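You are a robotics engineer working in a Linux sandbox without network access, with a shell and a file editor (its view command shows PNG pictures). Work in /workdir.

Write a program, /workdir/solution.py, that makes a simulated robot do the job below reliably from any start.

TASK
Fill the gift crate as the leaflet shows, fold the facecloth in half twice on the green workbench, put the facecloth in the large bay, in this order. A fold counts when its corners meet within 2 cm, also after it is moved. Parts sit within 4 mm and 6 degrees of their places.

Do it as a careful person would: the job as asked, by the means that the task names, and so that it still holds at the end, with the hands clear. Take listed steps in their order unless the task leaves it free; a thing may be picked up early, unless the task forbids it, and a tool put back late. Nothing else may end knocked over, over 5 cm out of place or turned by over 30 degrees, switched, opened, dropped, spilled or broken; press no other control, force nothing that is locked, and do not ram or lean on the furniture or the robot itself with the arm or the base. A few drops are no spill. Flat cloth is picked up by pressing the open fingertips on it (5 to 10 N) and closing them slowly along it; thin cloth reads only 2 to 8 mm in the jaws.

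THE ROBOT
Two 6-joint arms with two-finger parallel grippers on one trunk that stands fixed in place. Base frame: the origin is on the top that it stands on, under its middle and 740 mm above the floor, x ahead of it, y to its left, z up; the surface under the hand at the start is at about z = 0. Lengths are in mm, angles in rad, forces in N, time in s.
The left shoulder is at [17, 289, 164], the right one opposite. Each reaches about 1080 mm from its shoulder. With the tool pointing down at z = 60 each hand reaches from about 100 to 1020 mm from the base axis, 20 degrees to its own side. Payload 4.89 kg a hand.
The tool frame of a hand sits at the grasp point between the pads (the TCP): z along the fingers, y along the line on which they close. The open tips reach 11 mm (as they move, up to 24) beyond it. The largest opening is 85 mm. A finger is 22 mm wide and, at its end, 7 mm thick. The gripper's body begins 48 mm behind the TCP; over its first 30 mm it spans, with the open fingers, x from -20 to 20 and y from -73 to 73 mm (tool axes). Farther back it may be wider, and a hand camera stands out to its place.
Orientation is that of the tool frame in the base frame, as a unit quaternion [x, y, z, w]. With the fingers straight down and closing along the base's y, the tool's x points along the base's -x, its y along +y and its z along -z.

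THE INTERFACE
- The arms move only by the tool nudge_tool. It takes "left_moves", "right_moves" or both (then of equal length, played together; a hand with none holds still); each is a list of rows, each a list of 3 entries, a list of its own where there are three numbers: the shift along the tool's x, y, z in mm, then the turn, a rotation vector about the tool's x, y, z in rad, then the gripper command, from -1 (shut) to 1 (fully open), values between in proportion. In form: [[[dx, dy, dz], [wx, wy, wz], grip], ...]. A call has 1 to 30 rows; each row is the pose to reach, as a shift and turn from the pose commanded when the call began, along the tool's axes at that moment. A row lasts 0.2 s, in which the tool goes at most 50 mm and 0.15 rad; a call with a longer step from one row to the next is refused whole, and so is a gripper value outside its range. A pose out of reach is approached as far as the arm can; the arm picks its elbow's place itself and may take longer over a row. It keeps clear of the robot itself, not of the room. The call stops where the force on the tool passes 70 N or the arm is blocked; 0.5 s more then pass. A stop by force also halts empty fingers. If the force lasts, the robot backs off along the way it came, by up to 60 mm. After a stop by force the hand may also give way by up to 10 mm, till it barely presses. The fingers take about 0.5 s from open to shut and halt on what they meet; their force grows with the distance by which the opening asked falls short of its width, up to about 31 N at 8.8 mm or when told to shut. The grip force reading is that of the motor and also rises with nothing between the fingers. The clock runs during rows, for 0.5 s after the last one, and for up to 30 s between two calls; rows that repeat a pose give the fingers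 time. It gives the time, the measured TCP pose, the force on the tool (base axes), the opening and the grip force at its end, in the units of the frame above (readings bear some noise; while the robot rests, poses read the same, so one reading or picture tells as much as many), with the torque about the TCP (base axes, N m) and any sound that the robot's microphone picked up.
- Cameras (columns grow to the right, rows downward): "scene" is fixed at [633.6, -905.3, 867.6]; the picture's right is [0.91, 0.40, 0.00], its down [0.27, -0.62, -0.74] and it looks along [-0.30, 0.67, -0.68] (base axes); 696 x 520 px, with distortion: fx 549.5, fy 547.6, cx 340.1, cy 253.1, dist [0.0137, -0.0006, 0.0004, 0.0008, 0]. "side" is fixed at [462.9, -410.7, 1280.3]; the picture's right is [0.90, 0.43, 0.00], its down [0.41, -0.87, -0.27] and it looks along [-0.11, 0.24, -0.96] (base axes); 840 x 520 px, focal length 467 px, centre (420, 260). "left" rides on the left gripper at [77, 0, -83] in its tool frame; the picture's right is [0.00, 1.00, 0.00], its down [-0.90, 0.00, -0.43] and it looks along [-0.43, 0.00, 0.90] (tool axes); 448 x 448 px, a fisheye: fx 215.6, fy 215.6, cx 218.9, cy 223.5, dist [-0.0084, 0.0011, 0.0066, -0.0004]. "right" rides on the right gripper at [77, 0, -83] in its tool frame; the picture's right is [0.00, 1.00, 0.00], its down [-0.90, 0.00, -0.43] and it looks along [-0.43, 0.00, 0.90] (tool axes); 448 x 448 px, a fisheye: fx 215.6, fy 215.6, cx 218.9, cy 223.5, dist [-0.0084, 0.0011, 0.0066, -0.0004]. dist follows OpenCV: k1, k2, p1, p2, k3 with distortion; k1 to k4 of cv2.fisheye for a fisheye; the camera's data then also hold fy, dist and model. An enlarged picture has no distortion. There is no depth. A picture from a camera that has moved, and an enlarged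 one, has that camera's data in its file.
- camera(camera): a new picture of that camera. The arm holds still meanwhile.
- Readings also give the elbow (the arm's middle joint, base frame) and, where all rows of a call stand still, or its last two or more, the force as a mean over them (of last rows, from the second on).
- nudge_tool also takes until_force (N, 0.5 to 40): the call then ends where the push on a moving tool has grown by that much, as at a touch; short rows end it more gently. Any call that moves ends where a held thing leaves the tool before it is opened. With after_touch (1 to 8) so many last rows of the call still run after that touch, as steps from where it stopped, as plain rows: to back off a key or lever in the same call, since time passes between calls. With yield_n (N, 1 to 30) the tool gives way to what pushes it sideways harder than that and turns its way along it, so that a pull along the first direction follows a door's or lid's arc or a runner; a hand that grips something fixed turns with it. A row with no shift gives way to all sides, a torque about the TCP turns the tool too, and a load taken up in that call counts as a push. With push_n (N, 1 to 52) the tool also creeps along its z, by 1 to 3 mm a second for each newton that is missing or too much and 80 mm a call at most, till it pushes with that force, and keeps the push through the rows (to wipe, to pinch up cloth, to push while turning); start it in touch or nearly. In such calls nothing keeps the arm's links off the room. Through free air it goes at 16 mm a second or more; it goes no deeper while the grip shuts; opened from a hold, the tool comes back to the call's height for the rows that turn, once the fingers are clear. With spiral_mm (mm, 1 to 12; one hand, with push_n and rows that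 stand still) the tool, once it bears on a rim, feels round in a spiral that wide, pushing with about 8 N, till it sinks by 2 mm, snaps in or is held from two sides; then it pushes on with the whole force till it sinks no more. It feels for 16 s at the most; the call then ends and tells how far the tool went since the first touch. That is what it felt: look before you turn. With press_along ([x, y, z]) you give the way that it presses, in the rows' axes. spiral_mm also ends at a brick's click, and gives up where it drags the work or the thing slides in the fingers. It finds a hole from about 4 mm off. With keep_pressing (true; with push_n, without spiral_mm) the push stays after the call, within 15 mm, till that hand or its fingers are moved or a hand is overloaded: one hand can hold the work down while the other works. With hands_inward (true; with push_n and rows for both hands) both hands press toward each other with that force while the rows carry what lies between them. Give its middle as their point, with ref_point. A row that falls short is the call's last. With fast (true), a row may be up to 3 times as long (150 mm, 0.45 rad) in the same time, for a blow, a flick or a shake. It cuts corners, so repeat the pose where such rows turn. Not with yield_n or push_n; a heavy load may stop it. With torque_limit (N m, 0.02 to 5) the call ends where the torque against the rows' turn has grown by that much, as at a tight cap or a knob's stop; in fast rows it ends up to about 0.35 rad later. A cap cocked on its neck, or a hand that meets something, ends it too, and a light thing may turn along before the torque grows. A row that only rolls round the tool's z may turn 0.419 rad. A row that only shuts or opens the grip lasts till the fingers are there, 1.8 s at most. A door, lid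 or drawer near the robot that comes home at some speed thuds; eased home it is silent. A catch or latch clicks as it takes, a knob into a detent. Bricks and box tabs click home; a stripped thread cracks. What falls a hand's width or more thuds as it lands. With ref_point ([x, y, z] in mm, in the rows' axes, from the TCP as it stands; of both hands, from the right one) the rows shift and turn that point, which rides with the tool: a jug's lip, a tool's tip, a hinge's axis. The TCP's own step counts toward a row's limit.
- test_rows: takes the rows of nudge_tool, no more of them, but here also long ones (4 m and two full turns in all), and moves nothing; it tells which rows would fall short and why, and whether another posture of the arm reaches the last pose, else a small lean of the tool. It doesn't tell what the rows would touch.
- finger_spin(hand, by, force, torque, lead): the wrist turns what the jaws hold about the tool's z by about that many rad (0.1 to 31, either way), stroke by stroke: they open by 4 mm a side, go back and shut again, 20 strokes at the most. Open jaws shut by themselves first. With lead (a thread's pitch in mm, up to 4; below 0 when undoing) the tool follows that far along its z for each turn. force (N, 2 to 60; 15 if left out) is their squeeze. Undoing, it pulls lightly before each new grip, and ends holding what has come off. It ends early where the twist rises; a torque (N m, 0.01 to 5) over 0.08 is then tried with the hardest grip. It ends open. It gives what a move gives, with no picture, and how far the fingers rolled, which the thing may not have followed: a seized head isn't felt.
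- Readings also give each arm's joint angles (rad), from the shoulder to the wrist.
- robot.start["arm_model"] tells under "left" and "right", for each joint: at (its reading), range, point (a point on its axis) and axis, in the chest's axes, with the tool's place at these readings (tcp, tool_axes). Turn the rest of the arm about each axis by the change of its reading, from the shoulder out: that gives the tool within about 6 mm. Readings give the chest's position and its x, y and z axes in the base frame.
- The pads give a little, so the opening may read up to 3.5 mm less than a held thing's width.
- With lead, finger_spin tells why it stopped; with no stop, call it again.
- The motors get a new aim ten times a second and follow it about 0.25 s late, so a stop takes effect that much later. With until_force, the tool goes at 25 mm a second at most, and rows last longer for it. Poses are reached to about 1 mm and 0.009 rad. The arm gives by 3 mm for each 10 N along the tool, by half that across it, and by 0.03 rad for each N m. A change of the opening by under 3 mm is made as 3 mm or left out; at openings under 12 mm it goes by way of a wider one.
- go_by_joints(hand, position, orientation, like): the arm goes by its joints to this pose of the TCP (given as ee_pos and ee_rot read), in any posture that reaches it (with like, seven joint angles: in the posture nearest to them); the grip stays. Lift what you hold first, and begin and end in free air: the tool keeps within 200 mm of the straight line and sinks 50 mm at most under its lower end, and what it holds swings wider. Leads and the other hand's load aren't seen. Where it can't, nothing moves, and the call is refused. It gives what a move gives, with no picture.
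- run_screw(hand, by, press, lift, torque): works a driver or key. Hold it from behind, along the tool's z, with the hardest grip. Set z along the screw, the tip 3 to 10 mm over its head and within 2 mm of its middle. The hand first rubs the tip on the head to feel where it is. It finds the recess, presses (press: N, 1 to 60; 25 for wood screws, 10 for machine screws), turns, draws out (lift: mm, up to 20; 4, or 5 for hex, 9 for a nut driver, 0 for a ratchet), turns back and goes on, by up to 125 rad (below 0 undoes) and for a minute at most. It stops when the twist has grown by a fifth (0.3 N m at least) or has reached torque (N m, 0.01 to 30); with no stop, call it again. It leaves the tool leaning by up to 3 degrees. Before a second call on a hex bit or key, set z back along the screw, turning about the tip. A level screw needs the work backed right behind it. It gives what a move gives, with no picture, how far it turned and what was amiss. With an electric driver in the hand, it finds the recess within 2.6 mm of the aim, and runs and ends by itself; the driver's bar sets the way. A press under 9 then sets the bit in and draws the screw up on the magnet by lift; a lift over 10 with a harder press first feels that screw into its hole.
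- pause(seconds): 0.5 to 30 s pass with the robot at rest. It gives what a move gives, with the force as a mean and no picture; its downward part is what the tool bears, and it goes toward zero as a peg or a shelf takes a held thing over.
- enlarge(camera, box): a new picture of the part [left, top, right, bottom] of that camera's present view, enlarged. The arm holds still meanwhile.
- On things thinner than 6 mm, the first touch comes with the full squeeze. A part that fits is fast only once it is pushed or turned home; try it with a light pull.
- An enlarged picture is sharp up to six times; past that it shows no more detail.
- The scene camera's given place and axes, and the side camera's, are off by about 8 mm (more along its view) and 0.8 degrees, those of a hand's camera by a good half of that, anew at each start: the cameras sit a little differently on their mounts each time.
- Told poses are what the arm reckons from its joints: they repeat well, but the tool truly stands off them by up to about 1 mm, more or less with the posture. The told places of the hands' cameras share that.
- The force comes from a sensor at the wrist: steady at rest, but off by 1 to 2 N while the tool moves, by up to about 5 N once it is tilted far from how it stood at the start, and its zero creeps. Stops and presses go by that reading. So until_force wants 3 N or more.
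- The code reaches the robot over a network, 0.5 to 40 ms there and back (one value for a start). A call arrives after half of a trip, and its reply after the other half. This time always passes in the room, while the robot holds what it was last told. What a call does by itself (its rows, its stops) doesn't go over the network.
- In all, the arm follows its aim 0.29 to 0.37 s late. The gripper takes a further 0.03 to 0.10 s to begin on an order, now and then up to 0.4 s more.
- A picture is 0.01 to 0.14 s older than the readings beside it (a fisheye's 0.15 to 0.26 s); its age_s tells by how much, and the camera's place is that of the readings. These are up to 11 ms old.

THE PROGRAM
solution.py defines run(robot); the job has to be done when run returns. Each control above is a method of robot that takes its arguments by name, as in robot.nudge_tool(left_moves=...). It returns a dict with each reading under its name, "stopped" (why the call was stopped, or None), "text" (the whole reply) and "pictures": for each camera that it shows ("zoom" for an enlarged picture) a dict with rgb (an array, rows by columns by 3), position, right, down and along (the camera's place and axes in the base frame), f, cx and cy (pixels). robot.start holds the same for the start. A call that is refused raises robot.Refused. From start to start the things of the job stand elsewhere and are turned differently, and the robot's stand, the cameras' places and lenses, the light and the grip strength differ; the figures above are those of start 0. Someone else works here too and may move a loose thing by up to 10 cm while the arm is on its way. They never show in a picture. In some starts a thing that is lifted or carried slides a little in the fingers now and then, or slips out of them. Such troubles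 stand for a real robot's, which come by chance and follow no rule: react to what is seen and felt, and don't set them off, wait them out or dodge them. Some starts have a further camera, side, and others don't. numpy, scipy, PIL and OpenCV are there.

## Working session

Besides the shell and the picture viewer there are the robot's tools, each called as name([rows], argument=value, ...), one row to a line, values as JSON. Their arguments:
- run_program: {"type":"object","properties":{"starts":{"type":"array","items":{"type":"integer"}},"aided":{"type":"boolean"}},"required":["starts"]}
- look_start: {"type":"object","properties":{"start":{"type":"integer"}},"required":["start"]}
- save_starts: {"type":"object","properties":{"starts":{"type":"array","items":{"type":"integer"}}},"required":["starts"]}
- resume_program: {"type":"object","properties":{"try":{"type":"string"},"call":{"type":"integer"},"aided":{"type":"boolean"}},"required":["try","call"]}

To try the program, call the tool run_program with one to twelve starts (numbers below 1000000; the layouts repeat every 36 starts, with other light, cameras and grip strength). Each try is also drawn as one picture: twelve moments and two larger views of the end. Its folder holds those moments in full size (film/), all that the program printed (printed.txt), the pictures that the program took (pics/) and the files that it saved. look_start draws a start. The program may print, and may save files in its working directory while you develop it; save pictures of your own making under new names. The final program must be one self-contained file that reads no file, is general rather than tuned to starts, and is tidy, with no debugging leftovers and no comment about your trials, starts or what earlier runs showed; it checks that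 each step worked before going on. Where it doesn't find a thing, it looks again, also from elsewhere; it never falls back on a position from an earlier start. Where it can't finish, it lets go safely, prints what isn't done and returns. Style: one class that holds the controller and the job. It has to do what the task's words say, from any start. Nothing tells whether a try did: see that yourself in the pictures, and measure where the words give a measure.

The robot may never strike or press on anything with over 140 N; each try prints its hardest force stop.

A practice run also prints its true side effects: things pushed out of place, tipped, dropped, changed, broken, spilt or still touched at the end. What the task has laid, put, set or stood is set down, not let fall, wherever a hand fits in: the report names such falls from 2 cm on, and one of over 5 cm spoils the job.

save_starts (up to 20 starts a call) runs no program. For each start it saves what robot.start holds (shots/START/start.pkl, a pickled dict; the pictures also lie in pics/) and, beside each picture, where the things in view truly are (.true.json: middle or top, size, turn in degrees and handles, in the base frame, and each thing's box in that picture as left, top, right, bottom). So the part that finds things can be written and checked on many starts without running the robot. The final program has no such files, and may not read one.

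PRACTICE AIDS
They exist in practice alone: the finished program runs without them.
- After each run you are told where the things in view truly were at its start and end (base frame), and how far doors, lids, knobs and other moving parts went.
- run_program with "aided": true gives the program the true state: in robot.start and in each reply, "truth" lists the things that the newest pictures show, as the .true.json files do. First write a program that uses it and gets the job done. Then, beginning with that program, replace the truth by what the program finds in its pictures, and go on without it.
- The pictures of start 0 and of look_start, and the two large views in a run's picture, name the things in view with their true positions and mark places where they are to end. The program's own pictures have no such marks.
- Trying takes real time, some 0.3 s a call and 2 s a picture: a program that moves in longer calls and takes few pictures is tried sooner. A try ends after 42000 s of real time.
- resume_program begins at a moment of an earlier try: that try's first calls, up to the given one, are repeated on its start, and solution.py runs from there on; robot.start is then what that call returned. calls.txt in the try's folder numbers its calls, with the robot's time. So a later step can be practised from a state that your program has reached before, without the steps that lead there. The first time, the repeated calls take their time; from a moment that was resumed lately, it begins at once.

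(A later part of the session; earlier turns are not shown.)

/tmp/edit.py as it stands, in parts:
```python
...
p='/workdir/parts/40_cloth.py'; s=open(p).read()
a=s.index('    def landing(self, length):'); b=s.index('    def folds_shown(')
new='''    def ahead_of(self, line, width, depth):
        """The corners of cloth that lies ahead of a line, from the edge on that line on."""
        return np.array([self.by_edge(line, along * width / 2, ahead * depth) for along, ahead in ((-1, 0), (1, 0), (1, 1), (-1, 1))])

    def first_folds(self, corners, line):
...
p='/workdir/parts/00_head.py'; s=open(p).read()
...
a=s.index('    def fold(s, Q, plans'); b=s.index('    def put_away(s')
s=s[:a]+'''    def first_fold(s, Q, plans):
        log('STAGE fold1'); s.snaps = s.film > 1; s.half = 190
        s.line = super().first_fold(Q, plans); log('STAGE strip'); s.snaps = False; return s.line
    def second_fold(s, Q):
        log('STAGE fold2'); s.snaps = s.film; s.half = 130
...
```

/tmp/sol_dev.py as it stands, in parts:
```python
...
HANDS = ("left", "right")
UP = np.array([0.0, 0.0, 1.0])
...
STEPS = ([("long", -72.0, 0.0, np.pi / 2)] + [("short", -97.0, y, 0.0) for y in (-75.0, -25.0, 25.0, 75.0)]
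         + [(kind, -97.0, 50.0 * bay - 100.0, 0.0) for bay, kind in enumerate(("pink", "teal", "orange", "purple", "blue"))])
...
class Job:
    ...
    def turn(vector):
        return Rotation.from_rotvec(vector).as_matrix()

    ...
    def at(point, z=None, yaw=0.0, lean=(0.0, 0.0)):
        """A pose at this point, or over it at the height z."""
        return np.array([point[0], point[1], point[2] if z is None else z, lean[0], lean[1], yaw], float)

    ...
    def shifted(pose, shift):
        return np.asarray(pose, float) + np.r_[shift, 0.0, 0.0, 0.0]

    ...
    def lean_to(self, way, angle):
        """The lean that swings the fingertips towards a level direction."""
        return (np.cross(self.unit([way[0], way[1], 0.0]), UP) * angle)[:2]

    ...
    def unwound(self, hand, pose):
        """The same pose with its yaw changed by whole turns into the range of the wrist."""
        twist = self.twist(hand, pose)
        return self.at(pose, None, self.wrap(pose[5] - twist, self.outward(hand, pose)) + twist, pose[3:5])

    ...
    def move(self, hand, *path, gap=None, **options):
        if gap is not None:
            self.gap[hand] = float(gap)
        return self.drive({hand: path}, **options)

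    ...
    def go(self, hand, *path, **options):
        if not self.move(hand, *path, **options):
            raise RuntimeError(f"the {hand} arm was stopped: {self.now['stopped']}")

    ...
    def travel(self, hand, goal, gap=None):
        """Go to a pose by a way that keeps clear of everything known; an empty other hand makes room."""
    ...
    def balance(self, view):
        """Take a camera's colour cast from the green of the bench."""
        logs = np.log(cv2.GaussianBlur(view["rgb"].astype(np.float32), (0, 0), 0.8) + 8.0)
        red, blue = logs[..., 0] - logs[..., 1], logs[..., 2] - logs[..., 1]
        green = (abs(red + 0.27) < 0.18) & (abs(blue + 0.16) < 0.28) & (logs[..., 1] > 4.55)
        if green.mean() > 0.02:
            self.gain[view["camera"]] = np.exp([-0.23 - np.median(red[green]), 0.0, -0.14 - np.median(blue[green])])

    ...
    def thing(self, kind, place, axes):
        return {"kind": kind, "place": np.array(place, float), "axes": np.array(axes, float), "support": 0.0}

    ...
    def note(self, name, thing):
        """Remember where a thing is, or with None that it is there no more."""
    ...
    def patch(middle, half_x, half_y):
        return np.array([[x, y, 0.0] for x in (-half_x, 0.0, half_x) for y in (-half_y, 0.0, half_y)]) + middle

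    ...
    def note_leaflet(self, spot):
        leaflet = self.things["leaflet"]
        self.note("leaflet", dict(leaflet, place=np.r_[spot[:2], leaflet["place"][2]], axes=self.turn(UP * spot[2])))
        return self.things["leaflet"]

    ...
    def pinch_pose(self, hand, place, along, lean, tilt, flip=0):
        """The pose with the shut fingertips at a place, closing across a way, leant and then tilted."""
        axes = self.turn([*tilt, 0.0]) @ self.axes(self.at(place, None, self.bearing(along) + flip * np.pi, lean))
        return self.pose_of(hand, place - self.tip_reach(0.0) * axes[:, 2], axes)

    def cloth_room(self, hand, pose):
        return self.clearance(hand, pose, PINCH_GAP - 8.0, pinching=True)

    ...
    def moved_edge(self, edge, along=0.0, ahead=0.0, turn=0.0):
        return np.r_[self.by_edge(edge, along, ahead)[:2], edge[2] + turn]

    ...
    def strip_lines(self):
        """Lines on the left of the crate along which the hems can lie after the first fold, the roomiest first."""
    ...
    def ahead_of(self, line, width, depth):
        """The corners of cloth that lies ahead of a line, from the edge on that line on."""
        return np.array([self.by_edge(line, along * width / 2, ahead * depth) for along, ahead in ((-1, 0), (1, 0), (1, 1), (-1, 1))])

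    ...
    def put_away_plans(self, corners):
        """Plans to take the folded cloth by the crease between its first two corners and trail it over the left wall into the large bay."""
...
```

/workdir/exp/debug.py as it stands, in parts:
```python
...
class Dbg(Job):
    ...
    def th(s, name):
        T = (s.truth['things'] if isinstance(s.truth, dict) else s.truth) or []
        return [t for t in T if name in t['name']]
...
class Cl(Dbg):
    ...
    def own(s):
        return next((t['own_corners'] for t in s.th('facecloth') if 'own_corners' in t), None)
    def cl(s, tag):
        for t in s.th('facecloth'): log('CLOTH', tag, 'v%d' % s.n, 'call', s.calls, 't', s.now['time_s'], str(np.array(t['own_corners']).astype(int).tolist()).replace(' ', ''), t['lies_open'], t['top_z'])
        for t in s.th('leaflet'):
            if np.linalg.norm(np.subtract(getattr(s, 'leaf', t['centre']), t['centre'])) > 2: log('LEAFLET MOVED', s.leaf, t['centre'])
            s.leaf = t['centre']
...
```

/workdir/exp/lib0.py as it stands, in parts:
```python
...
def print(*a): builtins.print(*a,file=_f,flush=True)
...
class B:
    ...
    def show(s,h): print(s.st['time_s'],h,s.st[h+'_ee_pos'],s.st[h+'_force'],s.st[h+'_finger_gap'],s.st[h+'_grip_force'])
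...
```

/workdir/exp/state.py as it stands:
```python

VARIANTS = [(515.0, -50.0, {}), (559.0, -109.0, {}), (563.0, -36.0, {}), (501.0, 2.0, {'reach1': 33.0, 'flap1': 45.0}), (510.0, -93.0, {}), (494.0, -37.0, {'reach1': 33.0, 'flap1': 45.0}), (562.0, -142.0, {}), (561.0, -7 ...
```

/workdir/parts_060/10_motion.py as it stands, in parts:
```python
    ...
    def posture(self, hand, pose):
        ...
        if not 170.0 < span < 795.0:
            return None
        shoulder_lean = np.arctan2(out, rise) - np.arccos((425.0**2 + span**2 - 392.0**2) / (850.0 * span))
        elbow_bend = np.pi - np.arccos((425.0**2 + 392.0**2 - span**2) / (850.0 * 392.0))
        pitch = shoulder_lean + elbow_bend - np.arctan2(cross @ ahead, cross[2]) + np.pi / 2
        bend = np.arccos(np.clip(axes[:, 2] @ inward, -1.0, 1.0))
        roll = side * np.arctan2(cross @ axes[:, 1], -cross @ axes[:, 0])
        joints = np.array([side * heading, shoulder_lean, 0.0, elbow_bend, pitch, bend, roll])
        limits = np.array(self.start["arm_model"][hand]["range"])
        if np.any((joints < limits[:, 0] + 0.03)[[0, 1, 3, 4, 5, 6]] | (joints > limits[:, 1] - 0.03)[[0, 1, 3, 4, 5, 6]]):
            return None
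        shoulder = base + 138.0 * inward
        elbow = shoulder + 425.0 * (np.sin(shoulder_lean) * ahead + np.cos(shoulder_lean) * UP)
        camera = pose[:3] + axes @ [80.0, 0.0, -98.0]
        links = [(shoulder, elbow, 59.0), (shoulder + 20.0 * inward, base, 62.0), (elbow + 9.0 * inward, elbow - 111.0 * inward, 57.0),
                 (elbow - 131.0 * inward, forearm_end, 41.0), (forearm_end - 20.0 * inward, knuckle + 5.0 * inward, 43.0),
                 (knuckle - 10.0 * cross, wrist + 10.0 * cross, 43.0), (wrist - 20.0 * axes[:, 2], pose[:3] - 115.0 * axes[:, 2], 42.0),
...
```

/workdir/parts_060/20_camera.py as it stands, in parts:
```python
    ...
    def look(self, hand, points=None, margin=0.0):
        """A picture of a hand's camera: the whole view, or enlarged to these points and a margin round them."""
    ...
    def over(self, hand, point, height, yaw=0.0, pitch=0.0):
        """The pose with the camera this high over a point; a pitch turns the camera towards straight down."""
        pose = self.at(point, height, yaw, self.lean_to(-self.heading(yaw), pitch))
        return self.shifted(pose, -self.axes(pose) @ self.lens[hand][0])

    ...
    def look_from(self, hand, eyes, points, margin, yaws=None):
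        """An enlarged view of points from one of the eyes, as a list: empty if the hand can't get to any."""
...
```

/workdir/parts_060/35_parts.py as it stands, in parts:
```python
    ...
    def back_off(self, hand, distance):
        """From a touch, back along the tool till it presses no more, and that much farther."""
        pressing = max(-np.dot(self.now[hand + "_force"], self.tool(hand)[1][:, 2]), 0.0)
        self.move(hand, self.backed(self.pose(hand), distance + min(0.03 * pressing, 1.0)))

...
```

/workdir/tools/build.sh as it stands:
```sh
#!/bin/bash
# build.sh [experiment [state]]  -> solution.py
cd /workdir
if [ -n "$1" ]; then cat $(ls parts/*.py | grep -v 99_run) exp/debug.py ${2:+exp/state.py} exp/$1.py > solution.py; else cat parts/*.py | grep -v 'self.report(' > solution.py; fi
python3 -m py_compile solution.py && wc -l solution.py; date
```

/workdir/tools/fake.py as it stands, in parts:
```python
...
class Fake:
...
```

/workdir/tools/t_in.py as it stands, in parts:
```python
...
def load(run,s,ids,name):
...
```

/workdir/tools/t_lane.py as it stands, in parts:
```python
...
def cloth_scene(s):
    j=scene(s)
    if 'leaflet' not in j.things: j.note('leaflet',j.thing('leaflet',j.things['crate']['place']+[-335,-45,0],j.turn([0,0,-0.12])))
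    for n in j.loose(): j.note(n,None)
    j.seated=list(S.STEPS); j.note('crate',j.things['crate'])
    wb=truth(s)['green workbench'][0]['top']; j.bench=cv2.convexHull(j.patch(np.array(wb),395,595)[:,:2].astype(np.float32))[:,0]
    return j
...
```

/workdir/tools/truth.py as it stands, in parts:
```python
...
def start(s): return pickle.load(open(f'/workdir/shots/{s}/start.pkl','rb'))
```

```bash
cd /workdir/tools; python3 t_s.py 30 | cut -c1-400; grep -n "def cloth_scene" -A12 t_lane.py | cut -c1-220; cat > t_pa.py <<'EOF'
from fake import *
j = cloth_scene(30); j.robot = Fake(j); j.now = dict(j.robot.st); print(j.spot(j.things['leaflet']), j.spot(j.things['crate']))
for spot in ([194,-136,-0.05],[238,-246,0],[238,-186,0]):
    j.note_leaflet(np.array(spot,float)); print('leaflet',spot,[x.round(1) for x in j.strip_lines()])
    e=np.array([265+150*np.cos(.36),188-150*np.sin(.36),-.36]); C = np.roll(j.ahead_of(j.moved_edge(e, -77), 146, 143), -1, 0); print(C.mean(0), len(list(j.put_away_plans(C))))
    st=[]; j.steady_leads=lambda s: st.append(s) or []; list(j.put_away_plans(C)); del j.steady_leads
    for h,ST in zip(S.HANDS,st):
        for lean in (-.3,-.15,0,.15,.3):
            print(h,lean,[round(max(j.cloth_room(h,j.pinch_pose(h,p[h][0],p[h][1],j.lean_to(p[h][1],lean),p[h][2],f)) for f in (0,1))) for p in ST])
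    break
EOF
python3 t_pa.py
```

```text
30 [0. 0.] lane [420.  115.   -0.2] 56 [49, 49, 52, 49] sp [1, 1] f1 unfold 1 False True reopen True out of bay True away back 52s
2:def cloth_scene(s):
3-    j=scene(s)
4-    if 'leaflet' not in j.things: j.note('leaflet',j.thing('leaflet',j.things['crate']['place']+[-335,-45,0],j.turn([0,0,-0.12])))
5-    for n in j.loose(): j.note(n,None)
6-    j.seated=list(S.STEPS); j.note('crate',j.things['crate'])
7-    wb=truth(s)['green workbench'][0]['top']; j.bench=cv2.convexHull(j.patch(np.array(wb),395,595)[:,:2].astype(np.float32))[:,0]
8-    return j
9-def rect(j,line,d,a=0): return np.array([j.by_edge(line,x,y) for x,y in ((-150,a),(150,a),(150,d),(-150,d))])
10-if __name__=='__main__':
11-  for s in map(int,sys.argv[1:]):
12-    j=cloth_scene(s)
13-    if j is None: continue
14-    t0=time.time(); j.choose_places(); t1=time.time()-t0; out=[]
[ 194.   -136.     -0.05] [ 490. -110.    0.]
leaflet [194, -136, -0.05] [array([380. , 170. ,  -0.6]), array([380. , 195. ,  -0.8]), array([380. , 145. ,  -0.4]), array([400. , 170. ,  -0.6]), array([400. , 195. ,  -0.8]), array([380. , 130. ,  -0.4]), array([360. , 195. ,  -0.8]), array([420. , 195. ,  -0.8]), array([380. , 155. ,  -0.6]), array([400. , 145. ,  -0.4]), array([420. , 170. ,  -0.6]), array([440. , 195. ,  -0.8])]
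[358.51 229.2    0.  ] 5
left -0.3 [26, 102, 54, 56, 21, 16, 27, 36, 37, 28, 38, 89]
left -0.15 [31, 102, 59, 61, 22, 17, 29, 37, 55, 44, 46, 99]
left 0 [34, 102, 62, 64, 23, 19, 31, 38, 69, 44, 48, 102]
left 0.15 [31, 102, 59, 61, 22, 17, 29, 37, 55, 44, 46, 95]
left 0.3 [26, 102, 54, 56, 21, 16, 27, 36, 59, 41, 44, 74]
right -0.3 [26, 65, 54, 56, 21, 16, 27, 36, 33, 23, 27, 47]
right -0.15 [31, 61, 59, 53, 22, 17, 29, 37, 29, 21, 23, 41]
right 0 [34, 55, 54, 46, 23, 19, 31, 31, 23, 15, 18, 33]
right 0.15 [31, 45, 46, 36, 22, 17, 28, 22, 15, 8, 10, 24]
right 0.3 [18, 31, 32, 23, 11, 16, 16, 11, 5, -2, 0, 13]
```

```bash
cd /workdir; sed -n 55,120p parts/20_camera.py; tail -22 runs/060_start100/calls.txt | tr '\n' ';'; cat > exp/g1.py <<'EOF'

def setup(robot):
    s = Cl(robot); s.travel('left', s.over('left', (540., 0.), 500., 0., .3)); s.balance(s.look('left'))
    c = s.th('crate')[0]; s.seated = list(STEPS); s.note('crate', s.thing('crate', [*c['centre'][:2], 0], s.turn(UP * np.radians(c['yaw'] - 90))))
    for c in s.th('leaflet'): s.note('leaflet', s.thing('leaflet', [*c['centre'][:2], 0], s.turn(UP * np.radians(c['yaw'] - 90))))
    return s
def shots(s, tag):
    p = np.mean(s.own(), axis=0)
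    for k, e in enumerate(([0, 0, 200.], [-20, 130, 150.], [170, 60, 110.])):
        for v in s.look_from('left', [p + e, p + e + 40 * UP], s.patch(p + [10, -10, 0], 40, 40), 0.): cv2.imwrite('%s%d.png' % (tag, k), v['rgb'][:, :, ::-1])
    s.cl(tag)
def run(robot):
    s = setup(robot); s.cl('first'); shots(s, 'a')
    for n, inset in enumerate((8., 22.)):
        O = np.array(s.own(), float); top = O[O[:, 2].argmax()]; p = s.at(top + [inset, -inset, 24 + 20], None, 1.57)
        p = s.unwound('left', s.at(top + [inset, -inset, 24 + 20], None, 0.))
        s.travel('left', s.shifted(p, 90 * UP), gap=0.); s.go('left', p, step=20.); s.move('left', s.shifted(p, -40 * UP), step=3., until_force=6.); s.show('left', 'pressed')
        s.look('left'); s.cl('pressing'); s.go('left', s.shifted(p, 90 * UP), step=15.); shots(s, 'bc'[n])
EOF
tools/build.sh g1
```

```text
        return values.reshape((-1,) + image.shape[2:])[:len(flat)].reshape(np.shape(pixels)[:-1] + image.shape[2:])

    def look(self, hand, points=None, margin=0.0):
        """A picture of a hand's camera: the whole view, or enlarged to these points and a margin round them."""
        if not self.at_rest:
            # A picture is older than the readings, so the arms have to stand still for a moment before it.
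            self.call("pause", seconds=0.5)
        if points is None:
            view = self.as_view(self.call("camera", camera=hand)["pictures"][hand], hand)
        else:
            view = self.as_view(self.call("enlarge", camera=hand, box=self.box_round(hand, points, margin))
                                ["pictures"]["zoom"], hand)
        view["tool"], view["gap"] = self.tool(hand), self.opening(hand)
        return view

    def lens_view(self, hand, place, axes):
        """What is known of a hand camera's view, were the tool to stand there."""
        return dict(self.as_view(self.start["pictures"][hand], hand), place=place + axes @ self.lens[hand][0],
                    axes=axes @ self.lens[hand][1], tool=(place, axes), gap=self.gap[hand])

    def box_round(self, hand, points, margin):
        lens = self.lens_view(hand, *self.tool(hand))
        place, axes = self.eye(lens)
        around = np.atleast_2d(points)[:, None, :] + margin * np.r_[np.eye(3), -np.eye(3)]
        local = (around.reshape(-1, 3) - place) @ axes
        flat = local[:, :2] / np.maximum(local[:, 2:], 1.0)
        half = np.clip(np.ptp(flat, axis=0).max() / 2, 0.14, 1.1)
        middle = np.clip((flat.min(axis=0) + flat.max(axis=0)) / 2, half - [1.3, 1.5], [1.3, 1.5] - half)
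        corners = np.array([[*(middle + half * np.array(signs)), 1.0] for signs in itertools.product((-1, 1), repeat=2)])
        pixels = self.project(lens, place + corners @ axes.T)
        box = [pixels[:2, 0].max(), pixels[::2, 1].max(), pixels[2:, 0].min(), pixels[1::2, 1].min()]
        return [int(np.clip(round(value), 0, lens["rgb"].shape[0])) for value in box]

    def over(self, hand, point, height, yaw=0.0, pitch=0.0):
        """The pose with the camera this high over a point; a pitch turns the camera towards straight down."""
        pose = self.at(point, height, yaw, self.lean_to(-self.heading(yaw), pitch))
        return self.shifted(pose, -self.axes(pose) @ self.lens[hand][0])

    def vantage(self, hand, eyes, points, yaws=None, beside=()):
        """A pose with the camera at one of the eyes that sees the points and keeps clear, also of these poses of the other arm."""
        points, best = np.atleast_2d(points), (-np.inf, None)
        for rank, eye in enumerate(np.asarray(eyes, float)):
            sight = self.unit(points.mean(axis=0) - eye)
            lean = self.lean_to(sight, np.arccos(-sight[2])) if yaws is None else (0.0, 0.0)
            for yaw in np.arange(0.0, 2 * np.pi, np.pi / 4) if yaws is None else yaws:
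                pose = self.at(eye, None, yaw, lean)
                pose = self.unwound(hand, self.shifted(pose, -self.axes(pose) @ self.lens[hand][0]))
                room = self.clearance(hand, pose)
                if room > 5.0:
                    room = min([room] + [self.arms_apart({hand: pose, self.other(hand): other}) - 20.0 for other in beside])
                    seen = self.visible(self.lens_view(hand, pose[:3], self.axes(pose)), points).mean()
                    merit = min(room, 35.0) + 80.0 * seen - 2.0 * abs(pose[5] - self.pose(hand)[5]) - abs(self.twist(hand, pose)) - 3.0 * rank
                    if room > 5.0 and merit > best[0]:
                        best = (merit, pose)
        return best[1]

    def look_from(self, hand, eyes, points, margin, yaws=None):
        """An enlarged view of points from one of the eyes, as a list: empty if the hand can't get to any."""
        pose = self.vantage(hand, eyes, points, yaws)
        if pose is None:
            return []
        try:
            self.travel(hand, pose, gap=FULL_GAP)
        except RuntimeError:
            return []
        return [self.look(hand, points, margin)]
520 843.3 s enlarge;521 849.9 s nudge_tool;522 849.9 s test_rows;523 850.9 s pause;524 850.9 s enlarge;525 851.0 s enlarge;526 852.1 s nudge_tool;527 854.6 s nudge_tool;528 858.8 s nudge_tool;529 863.7 s nudge_tool;530 868.0 s nudge_tool;531 869.5 s nudge_tool;532 871.1 s nudge_tool;533 873.0 s nudge_tool;534 875.5 s nudge_tool;535 876.5 s pause;536 876.5 s enlarge;537 879.6 s nudge_tool;538 880.7 s pause;539 880.7 s enlarge;540 886.6 s nudge_tool;541 888.6 s nudge_tool;2829 solution.py
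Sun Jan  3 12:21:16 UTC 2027
```

resume_program(try="060_start100", call=541, aided=true)

```text
start 100: the program crashed; ended at 889 s after 0 calls; force stops 0; side effects: none; picture: runs/061_start100/film.png
truly, at the start (base frame, mm): pine gift crate middle [540.0, -10.0, 20.0], turned 90.0 degrees; long divider middle [550.0, -183.0, 26.0], turned 180.0 degrees; short divider middle [649.0, -240.0, 26.0], turned 90.0 degrees; short divider middle [583.0, -240.0, 26.0], turned 90.0 degrees; short divider middle [517.0, -240.0, 26.0], turned 90.0 degrees; short divider middle [451.0, -240.0, 26.0], turned 90.0 degrees; pink serum bottle middle [724.0, -372.0, 42.0], turned -32.0 degrees; teal toner flask middle [667.0, -456.0, 48.0], turned -155.0 degrees; orange sun lotion bottle middle [485.0, -459.0, 43.0], turned 179.0 degrees; purple night cream jar middle [722.0, -284.0, 28.0], turned 94.0 degrees; blue cleanser bottle middle [600.0, -310.0, 47.0], turned -180.0 degrees; facecloth middle [447.0, 305.0, 25.0], its own corners [[413.0, 245.0, 3.0], [497.0, 300.0, 3.0], [476.0, 459.0, 3.0], [398.0, 242.0, 3.0]], 29% lying open; green workbench top [350.0, 80.0, 0.0], turned 90.0 degrees; large bay top [567.0, -10.0, 5.0], turned 90.0 degrees; board of gift parts middle [550.0, -280.0, 8.0], turned 90.0 degrees; gift set leaflet middle [232.0, -50.0, 133.0], turned 81.0 degrees
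truly, at the end (base frame, mm): pine gift crate middle [540.0, -10.0, 20.0], turned 90.0 degrees; long divider middle [469.0, -10.0, 23.0], turned -90.0 degrees; short divider middle [443.0, 65.0, 23.0], turned 0.0 degrees; short divider middle [444.0, 16.0, 23.0], turned 0.0 degrees; short divider middle [443.0, -35.0, 23.0], turned 0.0 degrees; short divider middle [444.0, -85.0, 23.0], turned 0.0 degrees; pink serum bottle middle [444.0, -110.0, 47.0], turned 67.0 degrees; teal toner flask middle [443.0, -60.0, 53.0], turned -46.0 degrees; orange sun lotion bottle middle [444.0, -9.0, 48.0], turned -57.0 degrees; purple night cream jar middle [443.0, 39.0, 33.0], turned -176.0 degrees; blue cleanser bottle middle [444.0, 90.0, 44.0], turned -96.0 degrees; facecloth middle [566.0, -7.0, 18.0], its own corners [[491.0, 70.0, 14.0], [497.0, 57.0, 13.0], [495.0, 56.0, 8.0], [494.0, 61.0, 31.0]], 26% lying open; green workbench top [350.0, 80.0, 0.0], turned 90.0 degrees; large bay top [567.0, -10.0, 5.0], turned 90.0 degrees; board of gift parts middle [551.0, -280.0, 8.0], turned 90.0 degrees
Traceback (most recent call last):
  File "solution.py", line 2824, in run
    s = setup(robot); s.cl('first'); shots(s, 'a')
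  File "solution.py", line 2814, in setup
    s = Cl(robot); s.travel('left', s.over('left', (540., 0.), 500., 0., .3)); s.balance(s.look('left'))
  File "solution.py", line 2717, in __init__
    super().__init__(robot)
    ~~~~~~~~~~~~~~~~^^^^^^^
  File "solution.py", line 86, in __init__
    self.lens = {hand: self.lens_in_tool(hand) for hand in HANDS}
                       ~~~~~~~~~~~~~~~~~^^^^^^
  File "solution.py", line 457, in lens_in_tool
    view = self.as_view(self.start["pictures"][hand], hand)
                        ~~~~~~~~~~~~~~~~~~~~~~^^^^^^
KeyError: 'left'
```

```bash
cd /workdir; python3 - <<'EOF'
import pickle
st=pickle.load(open('shots/28/start.pkl','rb'))
am={h:{'range':[list(map(float,r)) for r in st['arm_model'][h]['range']]} for h in ('left','right')}
s=open('exp/g1.py').read()
s=s.replace("    s = Cl(robot); s.travel","    P = {h: robot.camera(camera=h)['pictures'][h] for h in HANDS}; robot.start = dict(robot.pause(seconds=0.5), pictures=P, arm_model=%r)\n    s = Cl(robot); s.travel"%am)
open('exp/g1.py','w').write(s)
EOF
grep -n "arm_model" parts/*.py | cut -c1-120; tools/build.sh g1
```

```text
parts/10_motion.py:105:        limits = np.array(self.start["arm_model"][hand]["range"])
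2830 solution.py
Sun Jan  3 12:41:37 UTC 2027
```

resume_program(try="060_start100", call=541, aided=true)

```text
start 100: the program ran to its end; ended at 968 s after 50 calls; force stops 0; side effects: none; picture: runs/062_start100/film.png
truly, at the start (base frame, mm): pine gift crate middle [540.0, -10.0, 20.0], turned 90.0 degrees; long divider middle [550.0, -183.0, 26.0], turned 180.0 degrees; short divider middle [649.0, -240.0, 26.0], turned 90.0 degrees; short divider middle [583.0, -240.0, 26.0], turned 90.0 degrees; short divider middle [517.0, -240.0, 26.0], turned 90.0 degrees; short divider middle [451.0, -240.0, 26.0], turned 90.0 degrees; pink serum bottle middle [724.0, -372.0, 42.0], turned -32.0 degrees; teal toner flask middle [667.0, -456.0, 48.0], turned -155.0 degrees; orange sun lotion bottle middle [485.0, -459.0, 43.0], turned 179.0 degrees; purple night cream jar middle [722.0, -284.0, 28.0], turned 94.0 degrees; blue cleanser bottle middle [600.0, -310.0, 47.0], turned -180.0 degrees; facecloth middle [447.0, 305.0, 25.0], its own corners [[413.0, 245.0, 3.0], [497.0, 300.0, 3.0], [476.0, 459.0, 3.0], [398.0, 242.0, 3.0]], 29% lying open; green workbench top [350.0, 80.0, 0.0], turned 90.0 degrees; large bay top [567.0, -10.0, 5.0], turned 90.0 degrees; board of gift parts middle [550.0, -280.0, 8.0], turned 90.0 degrees; gift set leaflet middle [232.0, -50.0, 133.0], turned 81.0 degrees
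truly, at the end (base frame, mm): pine gift crate middle [540.0, -10.0, 20.0], turned 90.0 degrees; long divider middle [469.0, -10.0, 23.0], turned -90.0 degrees; short divider middle [443.0, 65.0, 23.0], turned 0.0 degrees; short divider middle [444.0, 16.0, 23.0], turned 0.0 degrees; short divider middle [443.0, -35.0, 23.0], turned 0.0 degrees; short divider middle [444.0, -85.0, 23.0], turned 0.0 degrees; pink serum bottle middle [444.0, -110.0, 47.0], turned 67.0 degrees; teal toner flask middle [443.0, -60.0, 53.0], turned -46.0 degrees; orange sun lotion bottle middle [444.0, -9.0, 48.0], turned -57.0 degrees; purple night cream jar middle [443.0, 39.0, 33.0], turned -176.0 degrees; blue cleanser bottle middle [444.0, 90.0, 44.0], turned -96.0 degrees; facecloth middle [566.0, -7.0, 18.0], its own corners [[492.0, 70.0, 14.0], [498.0, 57.0, 13.0], [496.0, 56.0, 8.0], [494.0, 62.0, 30.0]], 26% lying open; green workbench top [350.0, 80.0, 0.0], turned 90.0 degrees; large bay top [567.0, -10.0, 5.0], turned 90.0 degrees; gift set leaflet middle [241.0, -48.0, 133.0], turned 83.0 degrees; board of gift parts middle [551.0, -280.0, 8.0], turned 90.0 degrees
```

```bash
cd /workdir; grep "CLOTH\|pressed" runs/062_start100/log.txt | cut -c1-150; python3 - <<'EOF'
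import cv2,numpy as np,glob
ims=[cv2.resize(cv2.imread(f),(400,400)) for f in sorted(glob.glob('/workdir/runs/062_start100/a?.png'))]
cv2.imwrite('/workdir/view/a.png',np.hstack(ims))
EOF
```

```text
CLOTH first v1 call 3 t 893.6 [[491,70,14],[497,57,13],[495,56,8],[494,61,31]] 0.26 40.0
CLOTH a v4 call 13 t 908.8 [[491,70,14],[497,57,13],[495,56,8],[494,61,31]] 0.26 40.0
17 921.2 pressed left [501.7, 52.9, 40.5, 0.0, 0.0, -0.0] [-0.6, -0.2, 3.2] 0.0 29.4
CLOTH pressing v5 call 19 t 922.2 [[492,70,10],[497,57,9],[496,56,6],[494,61,14]] 0.26 39.0
CLOTH b v8 call 30 t 938.5 [[492,70,14],[498,57,13],[495,56,8],[494,62,30]] 0.26 40.0
34 950.9 pressed left [516.1, 39.4, 42.7, -0.0, -0.0, 0.0] [-0.8, -0.2, 2.8] 0.0 30.6
CLOTH pressing v9 call 36 t 951.9 [[492,70,15],[498,57,11],[496,56,7],[496,59,28]] 0.26 40.0
CLOTH c v12 call 47 t 968.1 [[492,70,14],[498,57,13],[496,56,8],[494,62,30]] 0.26 40.0
```

View /workdir/view/a.png

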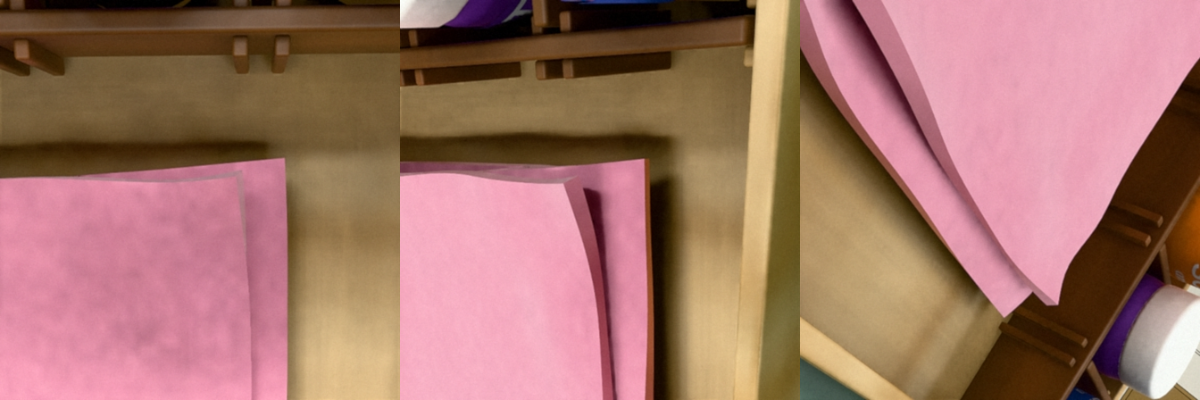

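```bash
cd /workdir; cat > tools/st3.py <<'EOF'
import glob,json,sys,numpy as np,collections
from scipy.spatial.distance import pdist
R=collections.defaultdict(list); first=collections.Counter()
for f in sorted(glob.glob('/workdir/runs/*/log.txt')):
    run=int(f.split('/')[-2][:3])
    if run<int(sys.argv[1]): continue
    st=''; nf=0
    for l in open(f):
        if l.startswith('STAGE'): st+={'spread':'s','peel':'p','tug':'t','fold1':'1','fold2':'2','away':'a'}[l.split()[1]]
        if l.startswith('REPORT'):
            r=json.loads(l[7:])
            if r['kind'] in('packet','bay') and r['own']:
                O=np.array(r['own']); t,b=O[:,2].argmax(),O[:,2].argmin()
                if pdist(O[:,:2]).max()<24: R[r['kind'],int(t),int(b)].append([O[t,2]-O[b,2],np.linalg.norm((O[t]-O[b])[:2]),pdist(O[:,:2]).max(),pdist(O).max()])
                if r['kind']=='packet':
                    if not nf: first[st,int(t),int(b)]+=1
                    nf+=1
for k in sorted(R):
    A=np.array(R[k]); print(k,len(A),'dz',np.percentile(A[:,0],[10,50,90]).round(),'xy tb',np.percentile(A[:,1],[50,90]).round(),'xy',np.percentile(A[:,2],[50,90]).round(),'3d',np.percentile(A[:,3],[50,90]).round(),'pass3d %.2f'%(A[:,3]<=20).mean())
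print(first.most_common(22))
EOF
python3 tools/st3.py 48
```

```text
Traceback (most recent call last):
  File "/workdir/tools/st3.py", line 11, in <module>
    r=json.loads(l[7:])
json.decoder.JSONDecodeError: Expecting value: line 1 column 1 (char 0)
```

```bash
cd /workdir; sed -i "s/if l.startswith('REPORT'):/if l.startswith('REPORT {'):/" tools/st3.py; python3 tools/st3.py 48
```

```text
Traceback (most recent call last):
  File "/workdir/tools/st3.py", line 9, in <module>
    if l.startswith('STAGE'): st+={'spread':'s','peel':'p','tug':'t','fold1':'1','fold2':'2','away':'a'}[l.split()[1]]
                                  ~~~~~~~~~~~~~~~~~~~~~~~~~~~~~~~~~~~~~~~~~~~~~~~~~~~~~~~~~~~~~~~~~~~~~~^^^^^^^^^^^^^^
KeyError: 'strip'
```

```bash
cd /workdir; sed -i "s/'away':'a'}\[l.split()\[1\]\]/'away':'a'}.get(l.split()[1],'?')/" tools/st3.py; python3 tools/st3.py 48
```

```text
('bay', 0, 1) 3 dz [16. 17. 18.] xy tb [15. 15.] xy [16. 21.] 3d [23. 23.] pass3d 0.00
('bay', 0, 3) 3 dz [17. 19. 25.] xy tb [17. 19.] xy [19. 22.] 3d [26. 31.] pass3d 0.00
('bay', 1, 0) 2 dz [16. 18. 19.] xy tb [10. 14.] xy [15. 15.] 3d [21. 22.] pass3d 0.50
('bay', 2, 1) 1 dz [20. 20. 20.] xy tb [14. 14.] xy [19. 19.] 3d [24. 24.] pass3d 0.00
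('bay', 2, 3) 2 dz [17. 17. 17.] xy tb [6. 8.] xy [17. 18.] 3d [18. 19.] pass3d 1.00
('bay', 3, 0) 1 dz [24. 24. 24.] xy tb [11. 11.] xy [12. 12.] 3d [26. 26.] pass3d 0.00
('bay', 3, 2) 11 dz [21. 22. 26.] xy tb [ 8. 18.] xy [14. 18.] 3d [25. 28.] pass3d 0.00
('packet', 0, 1) 4 dz [16. 17. 18.] xy tb [12. 16.] xy [17. 20.] 3d [23. 24.] pass3d 0.00
('packet', 0, 2) 1 dz [16. 16. 16.] xy tb [18. 18.] xy [18. 18.] 3d [24. 24.] pass3d 0.00
('packet', 0, 3) 4 dz [17. 23. 25.] xy tb [10. 12.] xy [15. 19.] 3d [26. 27.] pass3d 0.00
('packet', 1, 0) 2 dz [17. 18. 19.] xy tb [15. 15.] xy [19. 20.] 3d [23. 23.] pass3d 0.00
('packet', 2, 1) 1 dz [21. 21. 21.] xy tb [13. 13.] xy [22. 22.] 3d [25. 25.] pass3d 0.00
('packet', 2, 3) 1 dz [21. 21. 21.] xy tb [13. 13.] xy [17. 17.] 3d [25. 25.] pass3d 0.00
('packet', 3, 0) 1 dz [23. 23. 23.] xy tb [12. 12.] xy [15. 15.] 3d [26. 26.] pass3d 0.00
('packet', 3, 2) 14 dz [21. 23. 27.] xy tb [12. 17.] xy [14. 19.] 3d [27. 30.] pass3d 0.00
[(('s12', 3, 2), 6), (('s12?2', 3, 2), 3), (('s1?p12', 0, 1), 2), (('s1psp1p12', 3, 2), 1), (('s1tttspp12', 0, 3), 1), (('s1psppp12', 0, 2), 1), (('ss1pppp1p12', 3, 2), 1), (('ss1tspp1pp12', 2, 3), 1), (('s1ppps12', 3, 2), 1), (('s1pppps12', 3, 2), 1), (('s1ppp12', 0, 3), 1), (('ssps1ppp12', 1, 0), 1), (('s1?p1?p?p?p?p1s12', 3, 2), 1), (('ss1?ps12', 3, 2), 1), (('s1?p1?p12', 3, 2), 1), (('s1p1s12?2', 3, 0), 1), (('sps12?ps12', 3, 2), 1), (('s1tss12?2?p12?2', 0, 3), 1), (('s1p12?2', 0, 1), 1), (('sstspsps12?2', 2, 1), 1), (('s12?p1s12', 3, 2), 1)]
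```

```bash
cd /workdir; cat > tools/st4.py <<'EOF'
import glob,json,sys,numpy as np
from scipy.spatial.distance import pdist
for f in sorted(glob.glob('/workdir/runs/*/log.txt')):
    run=int(f.split('/')[-2][:3])
    if run<int(sys.argv[1]): continue
    o=[]
    for l in open(f):
        if l.startswith('REPORT {'):
            r=json.loads(l[7:])
            if not r['own']: continue
            O=np.array(r['own'])
            if r['kind']=='strip':
                D=pdist(O[:,:2]); o.append('| S %.0f/%.0f(%.0f)'%(r['data'][2],r['data'][3],np.sort(D)[1]))
            if r['kind'] in('packet','bay'): o.append('%s %.0f(%.0f)'%(r['kind'][0].upper(),r['data'][1],pdist(O[:,:2]).max()))
    if o: print(f.split('/')[-2].replace('_start',':'),*o)
EOF
python3 tools/st4.py 52 | cut -c1-230; cat exp/f3.py; ls runs/060_start110/pics | sort -n | tail -12 | tr '\n' ' '
```

```text
053:1 | S 29/10(23) | S 25/5(25) | S 26/8(26) P 29(180) B 17(178)
053:13 | S 12/7(19) P 23(10) B 17(19)
053:17 | S 40/6(21) | S 17/3(25) P 21(18) B 2(23)
053:23 | S 18/4(19)
053:24 | S 16/3(16) | S 27/3(22) | S 18/9(51) P 39(60) B 23(60)
053:25 | S 9/8(25) P 20(17) B 8(18)
053:33 | S 16/5(22) | S 15/5(25) P 21(17) B 10(18)
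053:35 | S 13/4(31) | S 21/9(19) P 29(25) B 24(27)
053:6 | S 14/8(16) | S 15/4(22) P 22(20) B 25(26)
053:7 | S 15/5(18) | S 15/9(24) P 23(17) B 5(15)
054:10 | S 6/5(20) P 13(12)
054:13 | S 15/8(21) | S 7/8(14) P 21(17) B 22(22)
054:14 | S 13/12(14) | S 9/3(50) | S 11/6(16) P 23(18) B 3(11)
054:17 | S 8/4(12) | S 8/6(22) P 25(16) B 2(15)
054:2 | S 4/5(22) P 14(11) B 64(9) | S 8/12(17)
054:20 | S 6/4(26) P 15(27) | S 11/7(21) P 16(21) | S 10/9(16) P 24(20) B 5(15)
054:21 | S 12/4(18) P 16(16) | S 12/4(18) P 26(26) B 16(15)
054:24 | S 16/10(19) P 19(20) | S 11/6(20) P 24(16)
054:27 | S 3/3(24) | S 9/5(19) P 21(19) B 3(12)
054:30 | S 9/7(16) | S 24/6(55) | S 5/6(14) P 22(16) B 9(14)
054:37 | S 7/5(18) P 18(16) B 5(18)
055:1 | S 18/5(18) | S 6/3(16) | S 6/6(6) P 14(15) B 12(12)
055:10 | S 12/5(21) | S 14/12(12) | S 7/7(19) P 12(9) B 8(9)
055:16 | S 6/5(16) | S 7/8(13) | S 5/12(16) | S 8/7(17) | S 10/9(18) P 12(14) B 17(17) | S 4/6(15) | S 10/6(8) | S 9/5(7)
055:18 | S 26/6(26) | S 15/2(19) | S 17/5(17) P 17(17) B 14(16)
055:21 | S 6/7(18) | S 7/7(20) P 10(13) B 6(8)
055:27 | S 12/4(18) | S 11/6(7) P 21(22) B 19(19)
055:28 | S 5/7(21) | S 6/7(18) P 12(9) B 18(20)
055:31 | S 6/4(15) | S 6/8(9) P 13(9) B 16(17)
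055:61 | S 4/6(14) | S 7/11(10) | S 6/5(24) P 29(12) B 13(14)

class Ex(Cl):
    shown = ('HEM_SLACK', 'STRIP_FLAP')
    bays = 0
    def fill_crate(s):
        try: super().fill_crate(); log('CRATE done', s.now['time_s'])
        except Exception:
            log('CRATE failed', traceback.format_exc()); s.empty_hands()
        s.until = s.now['time_s'] + 1100
    def second_fold(s, Q):
        globals()['TWO_LAYERS'] = 99. if s.packets == 0 and s.key % 2 == 0 else 5.6
        r = super().second_fold(Q)
        if not r: log('STAGE back', s.calls)
        return r
    def accept(s, stage, apart, allowed):
        if stage == 'bay':
            s.bays += 1
            if s.bays == 1 and s.key % 4 == 1: return False
        return apart <= allowed
def run(robot):
    s = Ex(robot); s.key = int(abs(robot.start['left_ee_pos'][0]) * 10) % 12; log('KEY', s.key)
    try: s.run()
    except Exception: log(traceback.format_exc())
    log('END', s.calls, s.now['time_s'])
631_zoom.json 631_zoom.png 635_zoom.json 635_zoom.png 636_zoom.json 636_zoom.png 647_zoom.json 647_zoom.png 651_zoom.json 651_zoom.png 662_zoom.json 662_zoom.png 
```

```bash
cd /workdir && ls && wc -l parts/*.py && grep -n '"felt"\|obstacles' parts/*.py
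```

```text
__pycache__
exp
parts
parts_053
parts_054
parts_055
parts_056
parts_058
parts_059
parts_060
pics
runs
shots
solution.py
start0
tools
view
    99 parts/00_head.py
   351 parts/10_motion.py
   120 parts/20_camera.py
   217 parts/25_fit.py
   266 parts/27_find.py
   214 parts/30_scene.py
   651 parts/35_parts.py
   705 parts/40_cloth.py
    77 parts/90_job.py
     4 parts/99_run.py
  2704 total
parts/00_head.py:99:        self.obstacles = {"mast": self.rings([(z, 36.0) for z in np.arange(0.0, 1000.0, 40.0)])[::3]}
parts/10_motion.py:164:        clouds = [cloud for name, cloud in self.obstacles.items() if name not in ignore]
parts/30_scene.py:26:            self.obstacles.pop(name, None)
parts/30_scene.py:29:        self.obstacles[name] = self.placed(thing, self.surface(thing["kind"]))
parts/30_scene.py:32:                self.obstacles[step] = self.placed(self.goal(step), self.surface(step[0]))
parts/30_scene.py:183:            self.obstacles["board"] = np.concatenate([edge] + [top(*rib, RIB_TOP) for rib in RIBS]) + np.mean(places, axis=0) * [1.0, 1.0, 0.0]
parts/35_parts.py:109:        del self.obstacles[step]
parts/35_parts.py:120:        for other in sorted(self.loose(), key=lambda other: cdist(self.obstacles[other][::5], self.obstacles[name][::5]).min())[1:4]:
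parts/35_parts.py:130:        points = np.concatenate([cloud for other, cloud in self.obstacles.items() if other != name])
parts/35_parts.py:294:            self.obstacles["felt"] = self.corners(thing)
parts/35_parts.py:563:        leaflet, cloud = self.things["leaflet"], self.obstacles["leaflet"]
parts/35_parts.py:590:        others = [cloud[cloud[:, 2] < 45.0] for name, cloud in self.obstacles.items() if name != "leaflet"]
parts/40_cloth.py:229:        others = np.r_[self.obstacles["crate"][::3], self.obstacles["leaflet"][:29], self.obstacles["leaflet"][28:260:29], self.rings([(0.0, 110.0)]) + self.base("left")]
```

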